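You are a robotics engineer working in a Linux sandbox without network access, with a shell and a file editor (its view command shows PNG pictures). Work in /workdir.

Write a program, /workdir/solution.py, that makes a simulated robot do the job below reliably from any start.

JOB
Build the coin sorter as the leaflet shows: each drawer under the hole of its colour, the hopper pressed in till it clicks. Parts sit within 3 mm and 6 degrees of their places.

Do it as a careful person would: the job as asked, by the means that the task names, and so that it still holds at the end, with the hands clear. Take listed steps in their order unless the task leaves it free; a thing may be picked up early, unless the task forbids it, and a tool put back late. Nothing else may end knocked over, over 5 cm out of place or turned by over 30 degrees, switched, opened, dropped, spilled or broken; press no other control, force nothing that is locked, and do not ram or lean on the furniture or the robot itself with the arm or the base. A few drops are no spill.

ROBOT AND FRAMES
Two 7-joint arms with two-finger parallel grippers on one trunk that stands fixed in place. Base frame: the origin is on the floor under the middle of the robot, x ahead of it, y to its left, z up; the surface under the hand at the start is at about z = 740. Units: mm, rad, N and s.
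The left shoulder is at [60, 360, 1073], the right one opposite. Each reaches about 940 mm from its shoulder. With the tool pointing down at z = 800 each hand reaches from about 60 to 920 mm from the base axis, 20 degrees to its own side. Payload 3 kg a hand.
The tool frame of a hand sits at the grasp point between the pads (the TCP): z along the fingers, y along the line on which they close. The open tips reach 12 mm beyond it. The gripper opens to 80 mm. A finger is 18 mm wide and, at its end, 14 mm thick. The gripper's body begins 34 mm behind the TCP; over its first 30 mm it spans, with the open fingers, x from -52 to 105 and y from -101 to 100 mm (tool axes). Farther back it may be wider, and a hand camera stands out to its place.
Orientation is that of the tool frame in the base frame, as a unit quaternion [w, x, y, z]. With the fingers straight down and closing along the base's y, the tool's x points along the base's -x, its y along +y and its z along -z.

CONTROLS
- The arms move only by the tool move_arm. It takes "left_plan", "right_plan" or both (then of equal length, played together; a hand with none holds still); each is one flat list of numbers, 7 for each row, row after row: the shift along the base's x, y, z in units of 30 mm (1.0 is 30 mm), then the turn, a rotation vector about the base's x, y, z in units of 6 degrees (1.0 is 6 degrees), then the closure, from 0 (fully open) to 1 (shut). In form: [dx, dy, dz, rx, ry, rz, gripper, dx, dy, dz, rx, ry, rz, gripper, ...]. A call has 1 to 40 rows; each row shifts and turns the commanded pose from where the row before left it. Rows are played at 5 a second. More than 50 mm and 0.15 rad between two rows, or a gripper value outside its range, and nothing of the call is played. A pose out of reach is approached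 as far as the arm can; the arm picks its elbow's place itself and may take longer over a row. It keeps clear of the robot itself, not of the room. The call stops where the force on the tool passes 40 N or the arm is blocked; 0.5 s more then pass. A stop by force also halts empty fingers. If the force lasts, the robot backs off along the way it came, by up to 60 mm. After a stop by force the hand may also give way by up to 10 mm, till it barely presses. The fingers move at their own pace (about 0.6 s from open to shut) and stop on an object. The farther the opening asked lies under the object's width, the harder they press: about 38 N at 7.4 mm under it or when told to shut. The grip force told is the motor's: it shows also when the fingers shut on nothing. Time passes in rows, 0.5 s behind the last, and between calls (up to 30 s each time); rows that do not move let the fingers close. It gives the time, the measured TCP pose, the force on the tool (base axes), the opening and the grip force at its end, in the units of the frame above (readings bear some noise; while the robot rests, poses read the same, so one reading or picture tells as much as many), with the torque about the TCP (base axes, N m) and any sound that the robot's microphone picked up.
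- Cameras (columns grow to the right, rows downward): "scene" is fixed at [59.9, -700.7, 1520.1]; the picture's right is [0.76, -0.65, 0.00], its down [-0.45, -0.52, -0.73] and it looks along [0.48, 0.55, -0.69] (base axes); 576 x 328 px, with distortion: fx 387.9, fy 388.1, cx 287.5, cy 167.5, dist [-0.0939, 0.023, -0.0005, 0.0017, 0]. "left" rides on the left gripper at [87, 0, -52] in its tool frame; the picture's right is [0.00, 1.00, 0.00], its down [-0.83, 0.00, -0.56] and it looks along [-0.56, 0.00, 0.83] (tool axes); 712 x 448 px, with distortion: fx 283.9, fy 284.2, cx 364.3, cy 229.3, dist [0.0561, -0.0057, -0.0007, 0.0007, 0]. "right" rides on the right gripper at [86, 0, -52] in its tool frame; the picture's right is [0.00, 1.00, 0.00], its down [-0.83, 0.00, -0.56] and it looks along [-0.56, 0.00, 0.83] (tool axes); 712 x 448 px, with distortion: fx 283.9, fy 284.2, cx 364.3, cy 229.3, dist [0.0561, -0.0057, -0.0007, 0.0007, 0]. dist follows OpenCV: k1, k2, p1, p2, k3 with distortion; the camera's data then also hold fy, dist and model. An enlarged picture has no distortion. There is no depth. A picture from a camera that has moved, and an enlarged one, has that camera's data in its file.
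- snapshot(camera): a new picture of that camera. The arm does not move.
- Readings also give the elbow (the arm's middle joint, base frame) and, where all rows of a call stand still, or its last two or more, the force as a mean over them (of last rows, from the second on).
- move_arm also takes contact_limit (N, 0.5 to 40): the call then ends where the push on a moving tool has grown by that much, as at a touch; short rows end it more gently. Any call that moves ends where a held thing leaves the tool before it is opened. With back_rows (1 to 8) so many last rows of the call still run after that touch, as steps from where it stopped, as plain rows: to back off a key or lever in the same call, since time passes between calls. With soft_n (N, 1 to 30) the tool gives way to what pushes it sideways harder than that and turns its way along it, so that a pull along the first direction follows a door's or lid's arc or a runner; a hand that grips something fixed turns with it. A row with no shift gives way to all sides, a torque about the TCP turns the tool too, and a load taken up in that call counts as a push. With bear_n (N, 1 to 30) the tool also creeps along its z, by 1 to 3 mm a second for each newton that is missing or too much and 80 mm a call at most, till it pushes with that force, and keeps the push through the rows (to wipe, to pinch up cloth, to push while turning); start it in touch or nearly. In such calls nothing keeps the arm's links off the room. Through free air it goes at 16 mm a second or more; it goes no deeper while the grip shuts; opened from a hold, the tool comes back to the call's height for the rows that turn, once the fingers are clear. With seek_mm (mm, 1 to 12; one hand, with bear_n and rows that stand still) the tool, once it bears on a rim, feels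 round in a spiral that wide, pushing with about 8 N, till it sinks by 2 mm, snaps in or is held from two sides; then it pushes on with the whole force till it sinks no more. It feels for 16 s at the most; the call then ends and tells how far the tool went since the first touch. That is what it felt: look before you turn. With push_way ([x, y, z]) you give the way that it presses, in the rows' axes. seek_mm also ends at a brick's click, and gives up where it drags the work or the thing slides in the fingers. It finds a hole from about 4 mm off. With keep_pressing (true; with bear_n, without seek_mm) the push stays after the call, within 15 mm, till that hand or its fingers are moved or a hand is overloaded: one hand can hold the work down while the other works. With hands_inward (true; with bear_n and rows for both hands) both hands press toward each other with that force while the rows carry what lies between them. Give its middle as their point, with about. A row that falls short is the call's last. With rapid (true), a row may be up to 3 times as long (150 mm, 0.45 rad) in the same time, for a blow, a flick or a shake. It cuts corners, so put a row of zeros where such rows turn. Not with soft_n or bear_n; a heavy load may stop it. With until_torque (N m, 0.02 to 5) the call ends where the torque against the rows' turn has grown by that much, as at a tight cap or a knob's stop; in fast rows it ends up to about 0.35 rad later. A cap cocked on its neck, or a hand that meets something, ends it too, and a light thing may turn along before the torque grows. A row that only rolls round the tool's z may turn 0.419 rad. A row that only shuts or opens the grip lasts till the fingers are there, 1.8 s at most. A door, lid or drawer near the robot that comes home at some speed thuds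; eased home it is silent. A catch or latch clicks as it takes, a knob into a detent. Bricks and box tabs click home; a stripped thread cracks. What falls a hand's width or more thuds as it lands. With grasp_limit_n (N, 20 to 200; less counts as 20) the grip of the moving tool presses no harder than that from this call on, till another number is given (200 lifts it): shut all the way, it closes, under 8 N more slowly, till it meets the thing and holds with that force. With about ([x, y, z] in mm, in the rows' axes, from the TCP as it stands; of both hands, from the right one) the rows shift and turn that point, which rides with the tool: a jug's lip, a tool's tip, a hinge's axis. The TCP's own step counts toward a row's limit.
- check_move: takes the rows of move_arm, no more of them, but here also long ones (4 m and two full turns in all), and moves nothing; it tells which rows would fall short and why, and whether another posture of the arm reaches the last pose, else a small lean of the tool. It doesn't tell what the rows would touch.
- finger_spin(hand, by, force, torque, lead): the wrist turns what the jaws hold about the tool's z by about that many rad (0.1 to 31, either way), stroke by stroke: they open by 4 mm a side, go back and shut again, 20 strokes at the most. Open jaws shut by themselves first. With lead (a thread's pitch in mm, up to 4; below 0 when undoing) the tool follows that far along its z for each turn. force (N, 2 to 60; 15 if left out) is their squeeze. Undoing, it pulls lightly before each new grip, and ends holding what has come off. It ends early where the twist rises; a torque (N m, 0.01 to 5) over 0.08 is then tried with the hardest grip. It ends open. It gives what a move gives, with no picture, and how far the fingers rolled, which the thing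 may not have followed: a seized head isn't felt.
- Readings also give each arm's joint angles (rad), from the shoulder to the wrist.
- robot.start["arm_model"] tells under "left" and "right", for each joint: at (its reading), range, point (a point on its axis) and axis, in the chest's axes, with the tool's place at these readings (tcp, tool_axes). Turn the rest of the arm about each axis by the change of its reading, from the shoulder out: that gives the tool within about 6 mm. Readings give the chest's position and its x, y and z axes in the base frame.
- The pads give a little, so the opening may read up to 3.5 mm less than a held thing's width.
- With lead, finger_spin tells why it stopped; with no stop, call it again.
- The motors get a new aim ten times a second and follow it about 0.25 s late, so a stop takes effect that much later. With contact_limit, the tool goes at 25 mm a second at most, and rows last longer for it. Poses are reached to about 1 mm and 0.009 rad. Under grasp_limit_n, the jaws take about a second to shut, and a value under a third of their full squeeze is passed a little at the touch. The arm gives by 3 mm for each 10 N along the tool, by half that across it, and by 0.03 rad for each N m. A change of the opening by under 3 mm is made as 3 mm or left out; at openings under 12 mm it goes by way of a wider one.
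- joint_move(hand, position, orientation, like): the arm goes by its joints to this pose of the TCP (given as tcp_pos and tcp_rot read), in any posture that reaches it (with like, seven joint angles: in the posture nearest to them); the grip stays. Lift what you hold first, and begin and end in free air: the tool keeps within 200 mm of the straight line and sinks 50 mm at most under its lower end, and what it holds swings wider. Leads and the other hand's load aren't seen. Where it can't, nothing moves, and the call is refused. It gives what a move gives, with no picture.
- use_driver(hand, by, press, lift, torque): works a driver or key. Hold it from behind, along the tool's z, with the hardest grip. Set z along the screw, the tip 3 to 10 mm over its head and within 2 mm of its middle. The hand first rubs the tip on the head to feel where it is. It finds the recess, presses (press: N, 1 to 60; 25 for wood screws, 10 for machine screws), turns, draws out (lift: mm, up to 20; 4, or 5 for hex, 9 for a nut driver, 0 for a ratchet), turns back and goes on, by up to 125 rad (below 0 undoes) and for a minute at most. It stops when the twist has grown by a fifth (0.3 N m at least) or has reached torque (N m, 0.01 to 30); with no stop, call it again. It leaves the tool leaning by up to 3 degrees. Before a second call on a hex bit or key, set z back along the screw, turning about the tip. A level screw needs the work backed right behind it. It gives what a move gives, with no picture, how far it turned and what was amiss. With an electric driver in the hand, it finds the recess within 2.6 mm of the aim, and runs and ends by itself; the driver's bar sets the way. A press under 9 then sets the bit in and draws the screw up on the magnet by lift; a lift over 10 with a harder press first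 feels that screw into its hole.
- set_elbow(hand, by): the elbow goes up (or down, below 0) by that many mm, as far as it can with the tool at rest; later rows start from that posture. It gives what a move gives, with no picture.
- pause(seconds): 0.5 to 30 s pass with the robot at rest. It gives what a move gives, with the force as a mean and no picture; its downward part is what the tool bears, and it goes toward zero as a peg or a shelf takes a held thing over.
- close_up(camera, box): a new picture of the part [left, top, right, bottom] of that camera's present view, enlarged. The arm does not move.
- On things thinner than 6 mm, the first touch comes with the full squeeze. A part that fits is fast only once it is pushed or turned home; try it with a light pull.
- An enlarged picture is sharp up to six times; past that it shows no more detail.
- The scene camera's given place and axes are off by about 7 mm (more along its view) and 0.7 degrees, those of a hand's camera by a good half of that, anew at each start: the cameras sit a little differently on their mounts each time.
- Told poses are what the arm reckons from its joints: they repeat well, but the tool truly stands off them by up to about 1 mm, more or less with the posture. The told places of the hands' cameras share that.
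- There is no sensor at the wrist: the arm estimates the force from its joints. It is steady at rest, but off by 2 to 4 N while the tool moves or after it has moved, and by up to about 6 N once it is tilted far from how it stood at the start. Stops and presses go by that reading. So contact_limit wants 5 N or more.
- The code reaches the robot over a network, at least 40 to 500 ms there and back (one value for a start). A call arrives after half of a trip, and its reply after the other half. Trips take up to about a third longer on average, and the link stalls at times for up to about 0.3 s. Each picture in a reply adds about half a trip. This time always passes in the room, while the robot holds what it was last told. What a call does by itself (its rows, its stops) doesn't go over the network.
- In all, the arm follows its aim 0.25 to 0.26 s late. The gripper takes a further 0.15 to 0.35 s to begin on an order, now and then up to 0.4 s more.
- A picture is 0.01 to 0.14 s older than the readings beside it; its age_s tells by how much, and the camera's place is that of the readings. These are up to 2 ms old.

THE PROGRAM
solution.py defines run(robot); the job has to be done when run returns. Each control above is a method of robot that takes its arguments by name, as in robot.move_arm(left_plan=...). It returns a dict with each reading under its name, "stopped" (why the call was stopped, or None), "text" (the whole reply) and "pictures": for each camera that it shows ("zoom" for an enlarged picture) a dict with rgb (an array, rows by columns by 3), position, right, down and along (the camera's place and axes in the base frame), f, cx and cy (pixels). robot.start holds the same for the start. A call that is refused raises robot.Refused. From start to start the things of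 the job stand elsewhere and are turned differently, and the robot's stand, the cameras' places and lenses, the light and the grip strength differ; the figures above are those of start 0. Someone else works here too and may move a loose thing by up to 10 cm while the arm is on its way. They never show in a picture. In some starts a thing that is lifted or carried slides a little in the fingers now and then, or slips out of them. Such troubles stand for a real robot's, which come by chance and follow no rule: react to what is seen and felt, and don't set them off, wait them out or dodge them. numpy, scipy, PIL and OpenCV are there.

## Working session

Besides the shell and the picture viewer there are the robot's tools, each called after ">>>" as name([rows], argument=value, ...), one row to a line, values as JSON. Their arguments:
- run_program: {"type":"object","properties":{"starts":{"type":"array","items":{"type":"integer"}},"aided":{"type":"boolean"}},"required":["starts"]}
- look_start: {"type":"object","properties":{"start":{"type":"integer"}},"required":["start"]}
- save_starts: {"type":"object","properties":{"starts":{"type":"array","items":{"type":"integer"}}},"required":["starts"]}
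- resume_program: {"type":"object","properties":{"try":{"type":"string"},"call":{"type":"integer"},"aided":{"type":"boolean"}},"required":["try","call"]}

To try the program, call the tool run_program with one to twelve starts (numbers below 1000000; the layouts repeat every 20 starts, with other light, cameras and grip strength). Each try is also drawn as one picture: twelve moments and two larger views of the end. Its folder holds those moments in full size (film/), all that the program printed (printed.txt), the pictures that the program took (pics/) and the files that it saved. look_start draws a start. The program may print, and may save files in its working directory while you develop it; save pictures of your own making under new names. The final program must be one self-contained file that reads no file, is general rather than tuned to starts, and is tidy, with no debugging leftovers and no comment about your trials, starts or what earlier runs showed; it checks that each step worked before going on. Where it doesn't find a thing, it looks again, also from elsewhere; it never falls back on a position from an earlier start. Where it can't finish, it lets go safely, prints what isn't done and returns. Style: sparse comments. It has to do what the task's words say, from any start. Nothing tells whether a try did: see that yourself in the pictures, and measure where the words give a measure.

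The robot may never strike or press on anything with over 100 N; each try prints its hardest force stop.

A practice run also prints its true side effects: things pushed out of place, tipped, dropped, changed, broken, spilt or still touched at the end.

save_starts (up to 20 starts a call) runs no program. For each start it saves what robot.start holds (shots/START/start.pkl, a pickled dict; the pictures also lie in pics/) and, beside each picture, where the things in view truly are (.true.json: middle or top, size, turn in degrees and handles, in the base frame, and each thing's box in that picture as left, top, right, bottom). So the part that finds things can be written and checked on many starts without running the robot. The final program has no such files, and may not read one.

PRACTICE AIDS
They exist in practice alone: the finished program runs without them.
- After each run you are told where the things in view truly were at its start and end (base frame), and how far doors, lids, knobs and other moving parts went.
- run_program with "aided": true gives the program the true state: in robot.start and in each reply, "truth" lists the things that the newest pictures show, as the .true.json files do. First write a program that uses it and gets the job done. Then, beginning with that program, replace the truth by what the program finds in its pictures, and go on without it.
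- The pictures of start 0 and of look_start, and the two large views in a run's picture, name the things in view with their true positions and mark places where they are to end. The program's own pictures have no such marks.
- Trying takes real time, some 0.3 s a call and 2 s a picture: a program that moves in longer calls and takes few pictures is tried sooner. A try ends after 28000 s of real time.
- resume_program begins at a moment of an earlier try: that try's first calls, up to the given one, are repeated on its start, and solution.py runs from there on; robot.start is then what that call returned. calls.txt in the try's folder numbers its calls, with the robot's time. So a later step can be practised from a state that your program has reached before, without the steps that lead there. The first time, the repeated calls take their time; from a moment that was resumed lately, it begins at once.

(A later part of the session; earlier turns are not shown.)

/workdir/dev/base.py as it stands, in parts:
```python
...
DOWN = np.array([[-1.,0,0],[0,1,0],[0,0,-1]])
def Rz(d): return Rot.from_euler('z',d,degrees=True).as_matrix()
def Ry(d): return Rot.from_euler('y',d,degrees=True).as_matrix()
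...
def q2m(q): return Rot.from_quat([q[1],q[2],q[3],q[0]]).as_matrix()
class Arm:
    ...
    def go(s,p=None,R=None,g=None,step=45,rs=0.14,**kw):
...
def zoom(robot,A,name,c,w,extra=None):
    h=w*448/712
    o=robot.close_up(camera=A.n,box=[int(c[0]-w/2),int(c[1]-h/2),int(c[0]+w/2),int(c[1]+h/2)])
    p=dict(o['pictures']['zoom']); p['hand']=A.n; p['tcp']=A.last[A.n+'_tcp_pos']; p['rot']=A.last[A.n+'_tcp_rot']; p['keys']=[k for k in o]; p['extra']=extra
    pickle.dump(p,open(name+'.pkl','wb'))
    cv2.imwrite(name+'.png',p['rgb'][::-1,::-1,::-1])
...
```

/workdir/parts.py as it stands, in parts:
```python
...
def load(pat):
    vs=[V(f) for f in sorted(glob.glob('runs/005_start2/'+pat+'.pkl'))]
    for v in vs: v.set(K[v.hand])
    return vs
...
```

```bash
cd /workdir; cat > kin.py <<'E'
import sys; sys.path.insert(0,'dev')
from base import *
np.set_printoptions(suppress=True,linewidth=170,precision=2)
st=pickle.load(open('shots/0/start.pkl','rb'))
class Kin:
    def __init__(s,m,chest):
        s.q0=np.array(m['at']); s.lim=np.array(m['range']); s.pt=np.array(m['point'])+chest; s.ax=np.array(m['axis']); s.ax/=np.linalg.norm(s.ax,axis=1)[:,None]
        s.p0=np.array(m['tcp'])+chest; s.R0=np.array(m['tool_axes']).T
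    def fk(s,q):
        Rs=Rot.from_rotvec(s.ax*(q-s.q0)[:,None]).as_matrix(); R=np.eye(3); t=np.zeros(3); P=[];A=[]
        for i in range(7):
            P.append(R@s.pt[i]+t); A.append(R@s.ax[i]); t=t+R@(s.pt[i]-Rs[i]@s.pt[i]); R=R@Rs[i]
        return R@s.p0+t,R@s.R0,np.array(P),np.array(A)
    def ik(s,p,R,q,it=60):
        q=q.copy(); mid=s.lim.mean(1); half=(s.lim[:,1]-s.lim[:,0])/2
        for k in range(it):
            a,B,P,A=s.fk(q); e=np.r_[(p-a)/300,Rot.from_matrix(R@B.T).as_rotvec()]
            J=np.vstack([np.cross(A,a-P).T/300,A.T]); Ji=J.T@np.linalg.inv(J@J.T+1e-4*np.eye(6))
            u=(q-mid)/half; g=-u**7*0.5; g[2]-=0.05*q[2]; g[4]-=0.02*q[4]
            d=Ji@e+(np.eye(7)-Ji@J)@g*(k<it-8); d*=min(1,0.4/np.abs(d).max()); q=np.clip(q+d,s.lim[:,0],s.lim[:,1])
        return q,np.linalg.norm(e),np.min(np.minimum(q-s.lim[:,0],s.lim[:,1]-q))
KK={h:Kin(st['arm_model'][h],np.array(st['chest position'])) for h in('left','right')}
def sols(h,p,R,n=12):
    k=KK[h]; out=[]
    for q7 in(-3,-1.5,0,1.5):
      for q5 in (-1.2,0,1.2):
        q=k.q0.copy(); q[6]=q7; q[4]=q5; q[2]=0; q,e,m=k.ik(np.array(p,float),R,q)
        if e<2e-3 and not any(np.abs(q-o[0]).max()<0.4 for o in out): out.append((q,m))
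    return sorted(out,key=lambda o:-o[1])
if __name__=='__main__':
    for cx,cy in((547,-149),(547,1),(747,-149),(747,1)):
        C=np.array([cx,cy,758.]); print('case',cx,cy)
        F=lambda th:Ry(-th)@Rz(180)@DOWN
        for n,h,p,R in(('pickT','left',(46,182,58),Rz(-90)@F(58)),('pickS','left',(-39,182,42),Rz(-90)@F(58)),('placeS','left',(-5,-30,45),F(58)),('placeS','right',(-5,-30,45),F(58)),('drawer','left',(-80,0,18),F(34)),('drawer','right',(-80,0,18),F(34))):
            for q,m in sols(h,C+p,R)[:2]: print('  ',n,h,q,round(m,2),KK[h].fk(q)[2][[3,4]].round(0).ravel())
E
python3 kin.py
```

```text
case 547 -149
   pickT left [0.22 0.65 0.17 1.98 1.51 0.83 0.63] 1.05 [ 305.  290. 1277.  541.  171.  986.]
   pickS left [0.29 0.55 0.15 2.22 1.71 0.83 0.44] 0.82 [ 280.  281. 1301.  471.  166.  977.]
   pickS left [-0.37  1.15  0.65  1.84 -2.16 -0.52 -2.55] 0.05 [ 371.  429. 1143.  557.  247.  848.]
   placeS left [ 1.15  0.86 -0.25  1.66 -1.54  0.64 -0.77] 0.87 [ 196.  103. 1220.  400. -118.  966.]
   placeS left [ 1.8   1.3  -1.03  1.79 -0.24  0.12 -1.44] 0.43 [  56.   36. 1117.  372.  -92.  922.]
   placeS right [ 0.34  0.41  0.09  2.45 -2.59  0.78 -0.21] 0.27 [ 247. -286. 1331.  412. -198.  986.]
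   drawer left [ 1.09  0.73 -0.19  1.89 -1.13  0.4  -1.14] 0.97 [ 198.  127. 1255.  382.  -69.  968.]
   drawer left [ 1.67  0.93 -0.72  1.99  0.01  0.15 -1.91] 0.72 [  85.   65. 1211.  327.  -66.  931.]
   drawer right [ 0.12  0.42  0.31  2.45 -2.25  0.43 -0.57] 0.59 [ 255. -311. 1330.  413. -196.  989.]
   drawer right [ 1.69  0.85 -0.86  2.33  2.58  0.14  1.69] 0.28 [  90.  -82. 1242.  343.  -62.  942.]
case 547 1
   pickT left [0.02 0.57 0.07 2.1  1.34 1.01 0.56] 0.94 [ 300.  349. 1294.  546.  319.  989.]
   pickS left [0.06 0.47 0.04 2.35 1.46 0.99 0.38] 0.69 [ 277.  343. 1317.  475.  315.  979.]
   placeS left [ 0.95  0.62 -0.17  2.07 -2.    0.66 -0.45] 0.86 [ 216.  166. 1284.  409.    9.  980.]
   placeS left [ 1.83  1.25 -0.9   2.18  0.67 -0.28 -2.3 ] 0.3 [  43.   38. 1125.  335.   36.  863.]
   placeS right [ 0.75  0.54 -0.05  2.2  -2.18  0.72 -0.38] 0.68 [ 233. -204. 1302.  410.  -61.  982.]
   placeS right [-1.26 -1.37  2.01  2.36 -0.2  -0.42 -1.43] 0.15 [  33.  -36. 1103.  373. -116.  923.]
   drawer left [ 0.82  0.53 -0.1   2.21 -1.73  0.34 -0.74] 0.83 [ 224.  198. 1304.  405.   61.  984.]
   drawer left [ 1.66  0.83 -0.9   2.37 -0.62 -0.19 -1.46] 0.39 [ 101.   88. 1249.  359.   88.  953.]
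   drawer right [ 0.74  0.53 -0.02  2.21 -1.74  0.37 -0.76] 0.83 [ 232. -206. 1304.  404.  -60.  983.]
   drawer right [ 1.65  0.81 -0.78  2.41  0.   -0.19 -2.01] 0.39 [  97.  -88. 1250.  320.  -79.  926.]
case 747 -149
   pickT left [0.17 1.15 0.16 1.08 1.09 0.99 1.11] 0.57 [ 375.  293. 1126.  714.  188.  959.]
   pickS left [0.16 0.92 0.19 1.54 1.26 0.87 0.86] 0.8 [ 354.  297. 1199.  641.  178.  958.]
   placeS left [ 0.85  1.3  -0.28  0.9  -1.15  0.49 -1.34] 0.43 [ 291.  130. 1080.  577.  -93.  930.]
   placeS right [ 0.05  0.77  0.23  1.78 -2.56  0.5  -0.54] 0.3 [ 337. -327. 1243.  606. -224.  977.]
   placeS right [ 1.29  1.39 -1.05  1.67  2.78  0.25  1.62] 0.08 [ 217.  -74. 1091.  564.  -91.  909.]
   drawer left [ 0.84  1.05 -0.17  1.34 -0.7   0.41 -1.75] 0.68 [ 280.  135. 1159.  538.  -62.  939.]
   drawer left [ 1.05  1.1  -0.43  1.38 -0.25  0.33 -2.  ] 0.63 [ 247.  104. 1150.  521.  -69.  927.]
   drawer right [ 0.26  0.72 -0.02  1.87 -1.82  0.13 -1.11] 0.71 [ 322. -291. 1255.  584. -228.  970.]
   drawer right [ 0.75  0.87 -0.25  1.69  2.19 -0.18  1.54] 0.39 [ 288. -175. 1215.  554.  -61.  949.]
case 747 1
   pickT left [-0.04  1.06  0.12  1.22  1.05  1.14  0.98] 0.66 [ 376.  361. 1155.  720.  333.  967.]
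   pickS left [-0.03  0.85  0.11  1.65  1.18  1.04  0.76] 0.88 [ 352.  360. 1220.  647.  325.  964.]
   placeS left [ 0.8   1.   -0.36  1.41 -1.77  0.31 -0.76] 0.73 [ 295.  160. 1178.  600.   32.  967.]
   placeS left [ 1.23  1.32 -1.03  1.5  -0.89 -0.12 -1.06] 0.41 [ 233.   85. 1110.  589.   48.  949.]
   placeS right [ 0.67  0.91 -0.26  1.53 -2.06  0.35 -0.6 ] 0.8 [ 307. -191. 1204.  605.  -78.  974.]
   placeS right [ 1.23  1.31 -0.89  1.73  0.16 -0.3  -2.14] 0.28 [ 226.  -81. 1105.  541. -103.  872.]
   drawer left [ 0.73  0.84 -0.27  1.75 -1.06  0.14 -1.51] 0.71 [ 290.  185. 1224.  555.   89.  950.]
   drawer left [ 0.94  0.89 -0.47  1.82 -0.57  0.02 -1.86] 0.6 [ 263.  147. 1214.  530.   85.  934.]
   drawer right [ 0.68  0.84 -0.22  1.74 -1.13  0.17 -1.48] 0.74 [ 295. -192. 1225.  558.  -87.  952.]
   drawer right [ 1.07  0.94 -0.53  1.85  0.04 -0.01 -2.36] 0.57 [ 240. -120. 1202.  500.  -61.  913.]
```

```bash
cd /workdir; cat dev/base.py > solution.py; cat >> solution.py <<'E'
np.set_printoptions(suppress=True,linewidth=170,precision=2)
def m2q(R):
    q=Rot.from_matrix(R).as_quat(); return [float(q[3]),*map(float,q[:3])]
def run(robot):
    R=Arm(robot,'right'); L=Arm(robot,'left')
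    R.go([350,-480,1150])
    F=lambda th:Ry(-th)@Rz(180)@DOWN
    def rep(tag,o,p=None,Rm=None):
        e=None if p is None else (np.array(o['left_tcp_pos'])-p,np.degrees(Rot.from_matrix(q2m(o['left_tcp_rot'])@Rm.T).as_rotvec()))
        print(tag,o['time'],o['stopped'],e,np.array(o['left_joint angles']),o['left_ft_force'],o['left_grip_width'])
    def jm(p,Rm,like):
        try: o=robot.joint_move(hand='left',position=list(map(float,p)),orientation=m2q(Rm),like=like)
        except robot.Refused as e: print('refused',e); return
        rep('jm',o,np.array(p),Rm); L.p=np.array(p,float); L.R=Rm; return o
    o=jm([650,150,980],Rz(-90)@F(58),[0.1,0.5,0.1,1.9,1.3,0.95,0.6]); print(o['text'])
    rep('down',L.go([650,250,900]),L.p,L.R)
    rep('still',L.go(),L.p,L.R)
    for d in (0.2,0.2,0.5,-0.3): rep('small',L.go(L.p+[d,d,d]),L.p,L.R)
    rep('up',L.go([650,150,980]),L.p,L.R)
    o=robot.check_move(left_plan=[0,0,-3,0,0,0,0, 0,-30,0,0,0,0,0]); print(o)
    o=jm([600,-20,1000],F(58),[0.9,0.7,-0.2,1.8,-1.8,0.6,-0.6])
    rep('down',L.go([600,-20,900]),L.p,L.R)
    rep('fw',L.go([615,-20,900]),L.p,L.R)
    rep('pause',robot.pause(seconds=1),L.p,L.R)
    for g in (1,0.85,0.8,0.7,0.9,1,0): rep('grip%.2f'%g,L.go(g=g))
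    rep('up',L.go([600,-20,1000]),L.p,L.R)
    o=jm([600,-20,1000],F(34),[0.9,0.7,-0.2,1.8,-1.4,0.4,-1.0])
    o=jm([600,-10,1000],F(34),[1.6,0.9,-0.7,2,0,0.15,-1.9])
    rep('down',L.go([560,-20,920]),L.p,L.R)
    o=robot.close_up(camera='left',box=[0,0,712,448]); print(o['text'],{k:(b if k!='rgb' else b.shape) for k,b in o['pictures']['zoom'].items()},list(o))
E
```

```text
(no output)
```

>>> run_program(starts=[2], aided=true)

```text
start 2: the program ran to its end; ended at 44 s after 26 calls; force stops 0; side effects: none; picture: runs/007_start2/film.png
truly, at the start (base frame, mm): tall divider middle [693.0, 116.0, 792.0], turned -90.0 degrees; short divider middle [608.0, 116.0, 784.0], turned -90.0 degrees; coin ramp middle [567.0, 277.0, 754.0], turned -61.0 degrees; front pane middle [713.0, -311.0, 786.0], turned -90.0 degrees; yellow coin drawer middle [484.0, 31.0, 761.0], turned -90.0 degrees; red coin drawer middle [485.0, -49.0, 761.0], turned -90.0 degrees; green coin drawer middle [444.0, -176.0, 761.0], turned 58.0 degrees; sorter lid middle [604.0, -311.0, 782.0], turned -90.0 degrees; coin hopper middle [464.0, -275.0, 762.0], turned -5.0 degrees; sorter case middle [647.0, -49.0, 806.0], turned -90.0 degrees; sorter kit board middle [588.0, -49.0, 753.0], turned -90.0 degrees
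truly, at the end (base frame, mm): tall divider middle [693.0, 116.0, 792.0], turned -90.0 degrees; short divider middle [608.0, 116.0, 784.0], turned -90.0 degrees; coin ramp middle [567.0, 277.0, 754.0], turned -61.0 degrees; front pane middle [713.0, -311.0, 786.0], turned -90.0 degrees; yellow coin drawer middle [484.0, 31.0, 761.0], turned -90.0 degrees; red coin drawer middle [485.0, -49.0, 761.0], turned -90.0 degrees; green coin drawer middle [444.0, -176.0, 761.0], turned 58.0 degrees; sorter lid middle [604.0, -311.0, 782.0], turned -90.0 degrees; coin hopper middle [464.0, -275.0, 762.0], turned -5.0 degrees; sorter case middle [647.0, -49.0, 806.0], turned -90.0 degrees; sorter kit board middle [588.0, -49.0, 753.0], turned -90.0 degrees; sorter leaflet middle [923.0, -83.0, 873.0], turned -84.0 degrees
6.0], 'size': [186.0, 90.0, 118.0], 'yaw': -90.0, 'tilt': 0, 'foot_top_z': [747.0, 865.0]}, {'name': 'sorter kit board', 'centre': [588.0, -49.0, 753.0], 'size': [760.0, 310.0, 26.0], 'yaw': -90.0, 'tilt': 0, 'foot_top_z': [740.0, 766.0]}, {'name': 'sorter leaflet', 'centre': [923.0, -83.0, 873.0], 'size': [420.0, 193.0, 265.0], 'yaw': -84.0, 'tilt': 0, 'foot_top_z': [740.0, 1005.0]}], 'pictures': {}}
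jm 19.4 None (array([ 0.2,  0. , -0.6]), array([0.1 , 0.26, 0.06])) [ 0.88  0.27 -0.23  2.07 -1.69  0.51 -1.  ] [1.1, -1.2, -1.0] 80.1
down 20.9 None (array([-0.6,  0. ,  0.4]), array([-0.11,  0.1 ,  0.2 ])) [ 0.91  0.47 -0.25  2.02 -1.89  0.52 -0.69] [0.9, -2.1, 0.1] 80.1
fw 21.9 None (array([-0.4,  0.3,  0.2]), array([-0.01,  0.36,  0.26])) [ 0.89  0.5  -0.25  1.98 -1.88  0.5  -0.72] [-0.6, -2.7, 0.2] 80.1
pause 23.8 None (array([-0.4,  0.3,  0.5]), array([-0.06,  0.36,  0.1 ])) [ 0.89  0.5  -0.25  1.98 -1.89  0.5  -0.72] [-0.4, -2.7, 0.4] 80.1
grip1.00 25.8 None None [ 0.89  0.5  -0.25  1.98 -1.89  0.5  -0.72] [-0.4, -2.7, 0.3] 0.0
grip0.85 27.3 None None [ 0.89  0.5  -0.25  1.98 -1.89  0.5  -0.72] [-0.4, -2.8, 0.3] 12.1
grip0.80 28.8 None None [ 0.89  0.5  -0.25  1.98 -1.89  0.5  -0.72] [-0.4, -2.8, 0.4] 16.0
grip0.70 30.1 None None [ 0.89  0.5  -0.25  1.98 -1.89  0.5  -0.72] [-0.3, -2.7, 0.3] 24.0
grip0.90 31.6 None None [ 0.89  0.5  -0.25  1.98 -1.89  0.5  -0.72] [-0.3, -2.7, 0.3] 8.0
grip1.00 33.0 None None [ 0.89  0.5  -0.25  1.98 -1.89  0.5  -0.72] [-0.4, -2.7, 0.3] 0.0
grip0.00 34.7 None None [ 0.89  0.5  -0.25  1.98 -1.89  0.5  -0.72] [-0.4, -2.7, 0.3] 79.6
up 36.2 None (array([0.1, 0.4, 0.1]), array([-0.06,  0.2 ,  0.1 ])) [ 0.89  0.27 -0.25  2.07 -1.69  0.5  -0.99] [2.0, -3.0, -1.3] 79.6
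jm 38.3 None (array([0.4, 0.8, 0.3]), array([0.19, 0.06, 0.18])) [ 0.24  0.29  0.42  2.03 -0.97  0.55 -1.75] [-1.1, -1.5, -0.4] 79.6
jm 41.5 None (array([-0.4, -0.4, -0.3]), array([0.04, 0.03, 0.25])) [ 1.48  0.37 -0.89  2.12 -0.26  0.32 -2.21] [0.2, -1.1, -0.3] 79.6
down 42.9 None (array([-0.2,  0.1, -0.2]), array([0.04, 0.03, 0.25])) [ 1.52  0.5  -0.87  2.22 -0.28  0.15 -2.06] [0.1, -2.1, -0.1] 79.6
1.03 times; it has an f, cx and cy of its own {'position': array([ 603.6,  -19.9, 1012.1]), 'right': array([ 0.01, -1.  , -0.  ]), 'down': array([-1.  , -0.01,  0.  ]), 'along': array([-0.,  0., -1.]), 'f': 293.7, 'cx': 363.9, 'cy': 229.1, 'age_s': 0.022, 'rgb': (449, 712, 3)} ['stopped', 'text', '1.03 times; it has an f, cx and cy of its own', 'truth', 'pictures']
```

```bash
cd /workdir; cut -c1-900 runs/007_start2/printed.txt | head -32
```

```text
jm 5.8 None (array([-0.2,  0.1,  0.3]), array([-0.02,  0.1 , -0.15])) [ 0.19  0.36 -0.08  1.97  1.23  1.14  0.92] [-2.4, 0.6, 1.4] 80.1
time: 5.8
left_tcp_pos: [649.8, 150.1, 980.3]
left_tcp_rot: [-0.344, -0.618, 0.619, -0.342]
left_ft_force: [-2.4, 0.6, 1.4]
left_wrist_torque: [0.26, -0.17, 0.11]
left_grip_width: 80.1
left_grasp_force: 0.1
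left_joint angles: [0.194, 0.361, -0.082, 1.97, 1.234, 1.141, 0.922]
left_elbow: [246.1, 331.2, 1340.0]
right_tcp_pos: [350.9, -479.8, 1149.9]
right_tcp_rot: [0.0, 0.0, 1.0, 0.0]
right_ft_force: [0.8, -0.8, 0.1]
right_wrist_torque: [0.18, 0.07, -0.03]
right_grip_width: 80.1
right_grasp_force: 0.1
right_joint angles: [-0.101, -0.812, -0.22, 2.56, -0.162, 1.382, -0.223]
right_elbow: [-114.9, -361.1, 1348.9]
chest position: [0.2, 0.1, 1073.0]
chest axes: [[1.0, 0.0, -0.0001], [0.0, 1.0, 0.0], [0.0001, 0.0, 1.0]]
down 7.2 None (array([0.1, 0.1, 0.8]), array([-0.09, -0.05, -0.25])) [ 0.06  0.51 -0.14  1.95  1.2   1.23  0.73] [-1.3, 0.7, 2.0] 80.1
still 8.3 None (array([ 0. , -0.1, -0.5]), array([ 0.05, -0.05, -0.25])) [ 0.06  0.51 -0.14  1.95  1.2   1.23  0.73] [0.3, 0.8, 0.4] 80.1
small 9.4 None (array([-0.1, -0.3, -0.6]), array([ 0.05, -0.05, -0.25])) [ 0.06  0.51 -0.14  1.95  1.2   1.23  0.73] [0.2, 0.8, 0.3] 80.1
small 10.4 None (array([-0.3, -0.5, -0.8]), array([ 0.05, -0.05, -0.25])) [ 0.06  0.51 -0.14  1.95  1.2   1.23  0.73] [0.3, 0.8, 0.3] 80.1
small 11.5 None (array([-0.1, -0.2, -0.2]), array([ 0.05, -0.05, -0.25])) [ 0.06  0.51 -0.14  1.95  1.2   1.23  0.73] [0.9, 0.3, 1.3] 80.1
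small 12.6 None (array([0.2, 0. , 0.1]), array([ 0.05, -0.05, -0.25])) [ 0.06  0.51 -0.14  1.95  1.2   1.23  0.73] [0.8, 0.4, 1.3] 80.1
up 14.1 None (array([-0.3,  0.1,  0.2]), array([ 0.16,  0.06, -0.22])) [ 0.18  0.36 -0.07  1.97  1.23  1.13  0.93] [-2.0, 0.7, 1.6] 80.1
{'stopped': None, 'text': 'left hand would fall short: row 2 (row 2: the arm is stretched; short by 420.0 mm and 0.0 rad; no clear posture reaches the last pose from here)', 'left hand would fall short': 'row 2 (row 2: the arm is stretched; short by 420.0 mm and 0.0 rad; no clear posture reaches the last pose from here)', 'truth': [{'name': 'tall divider', 'centre': [693.0, 116.0, 792.0], 'size': [51.0, 4.0, 87.0], 'yaw': -90.0, 'tilt': 0, 'foot_top_z': [749.0, 836.0]}, {'name': 'short divider', 'centre': [608.0, 116.0, 784.0], 'size': [51.0, 4.0, 71.0], 'yaw': -90.0, 'tilt': 0, 'foot_top_z': [749.0, 820.0]}, {'name': 'coin ramp', 'centre': [567.0, 277.0, 754.0], 'size': [172.0, 38.0, 15.0], 'yaw': -61.0, 'tilt': 0, 'foot_top_z': [747.0, 762.0]}, {'name': 'front pane', 'centre': [713.0, -311.0, 786.0], 'size': [172.0, 3.0, 75.0], 'yaw': -90.0, 'tilt': 0, 'foot_top_z': [749.0, 824.0]}, {'
jm 19.4 None (array([ 0.2,  0. , -0.6]), array([0.1 , 0.26, 0.06])) [ 0.88  0.27 -0.23  2.07 -1.69  0.51 -1.  ] [1.1, -1.2, -1.0] 80.1
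down 20.9 None (array([-0.6,  0. ,  0.4]), array([-0.11,  0.1 ,  0.2 ])) [ 0.91  0.47 -0.25  2.02 -1.89  0.52 -0.69] [0.9, -2.1, 0.1] 80.1
fw 21.9 None (array([-0.4,  0.3,  0.2]), array([-0.01,  0.36,  0.26])) [ 0.89  0.5  -0.25  1.98 -1.88  0.5  -0.72] [-0.6, -2.7, 0.2] 80.1
pause 23.8 None (array([-0.4,  0.3,  0.5]), array([-0.06,  0.36,  0.1 ])) [ 0.89  0.5  -0.25  1.98 -1.89  0.5  -0.72] [-0.4, -2.7, 0.4] 80.1
```

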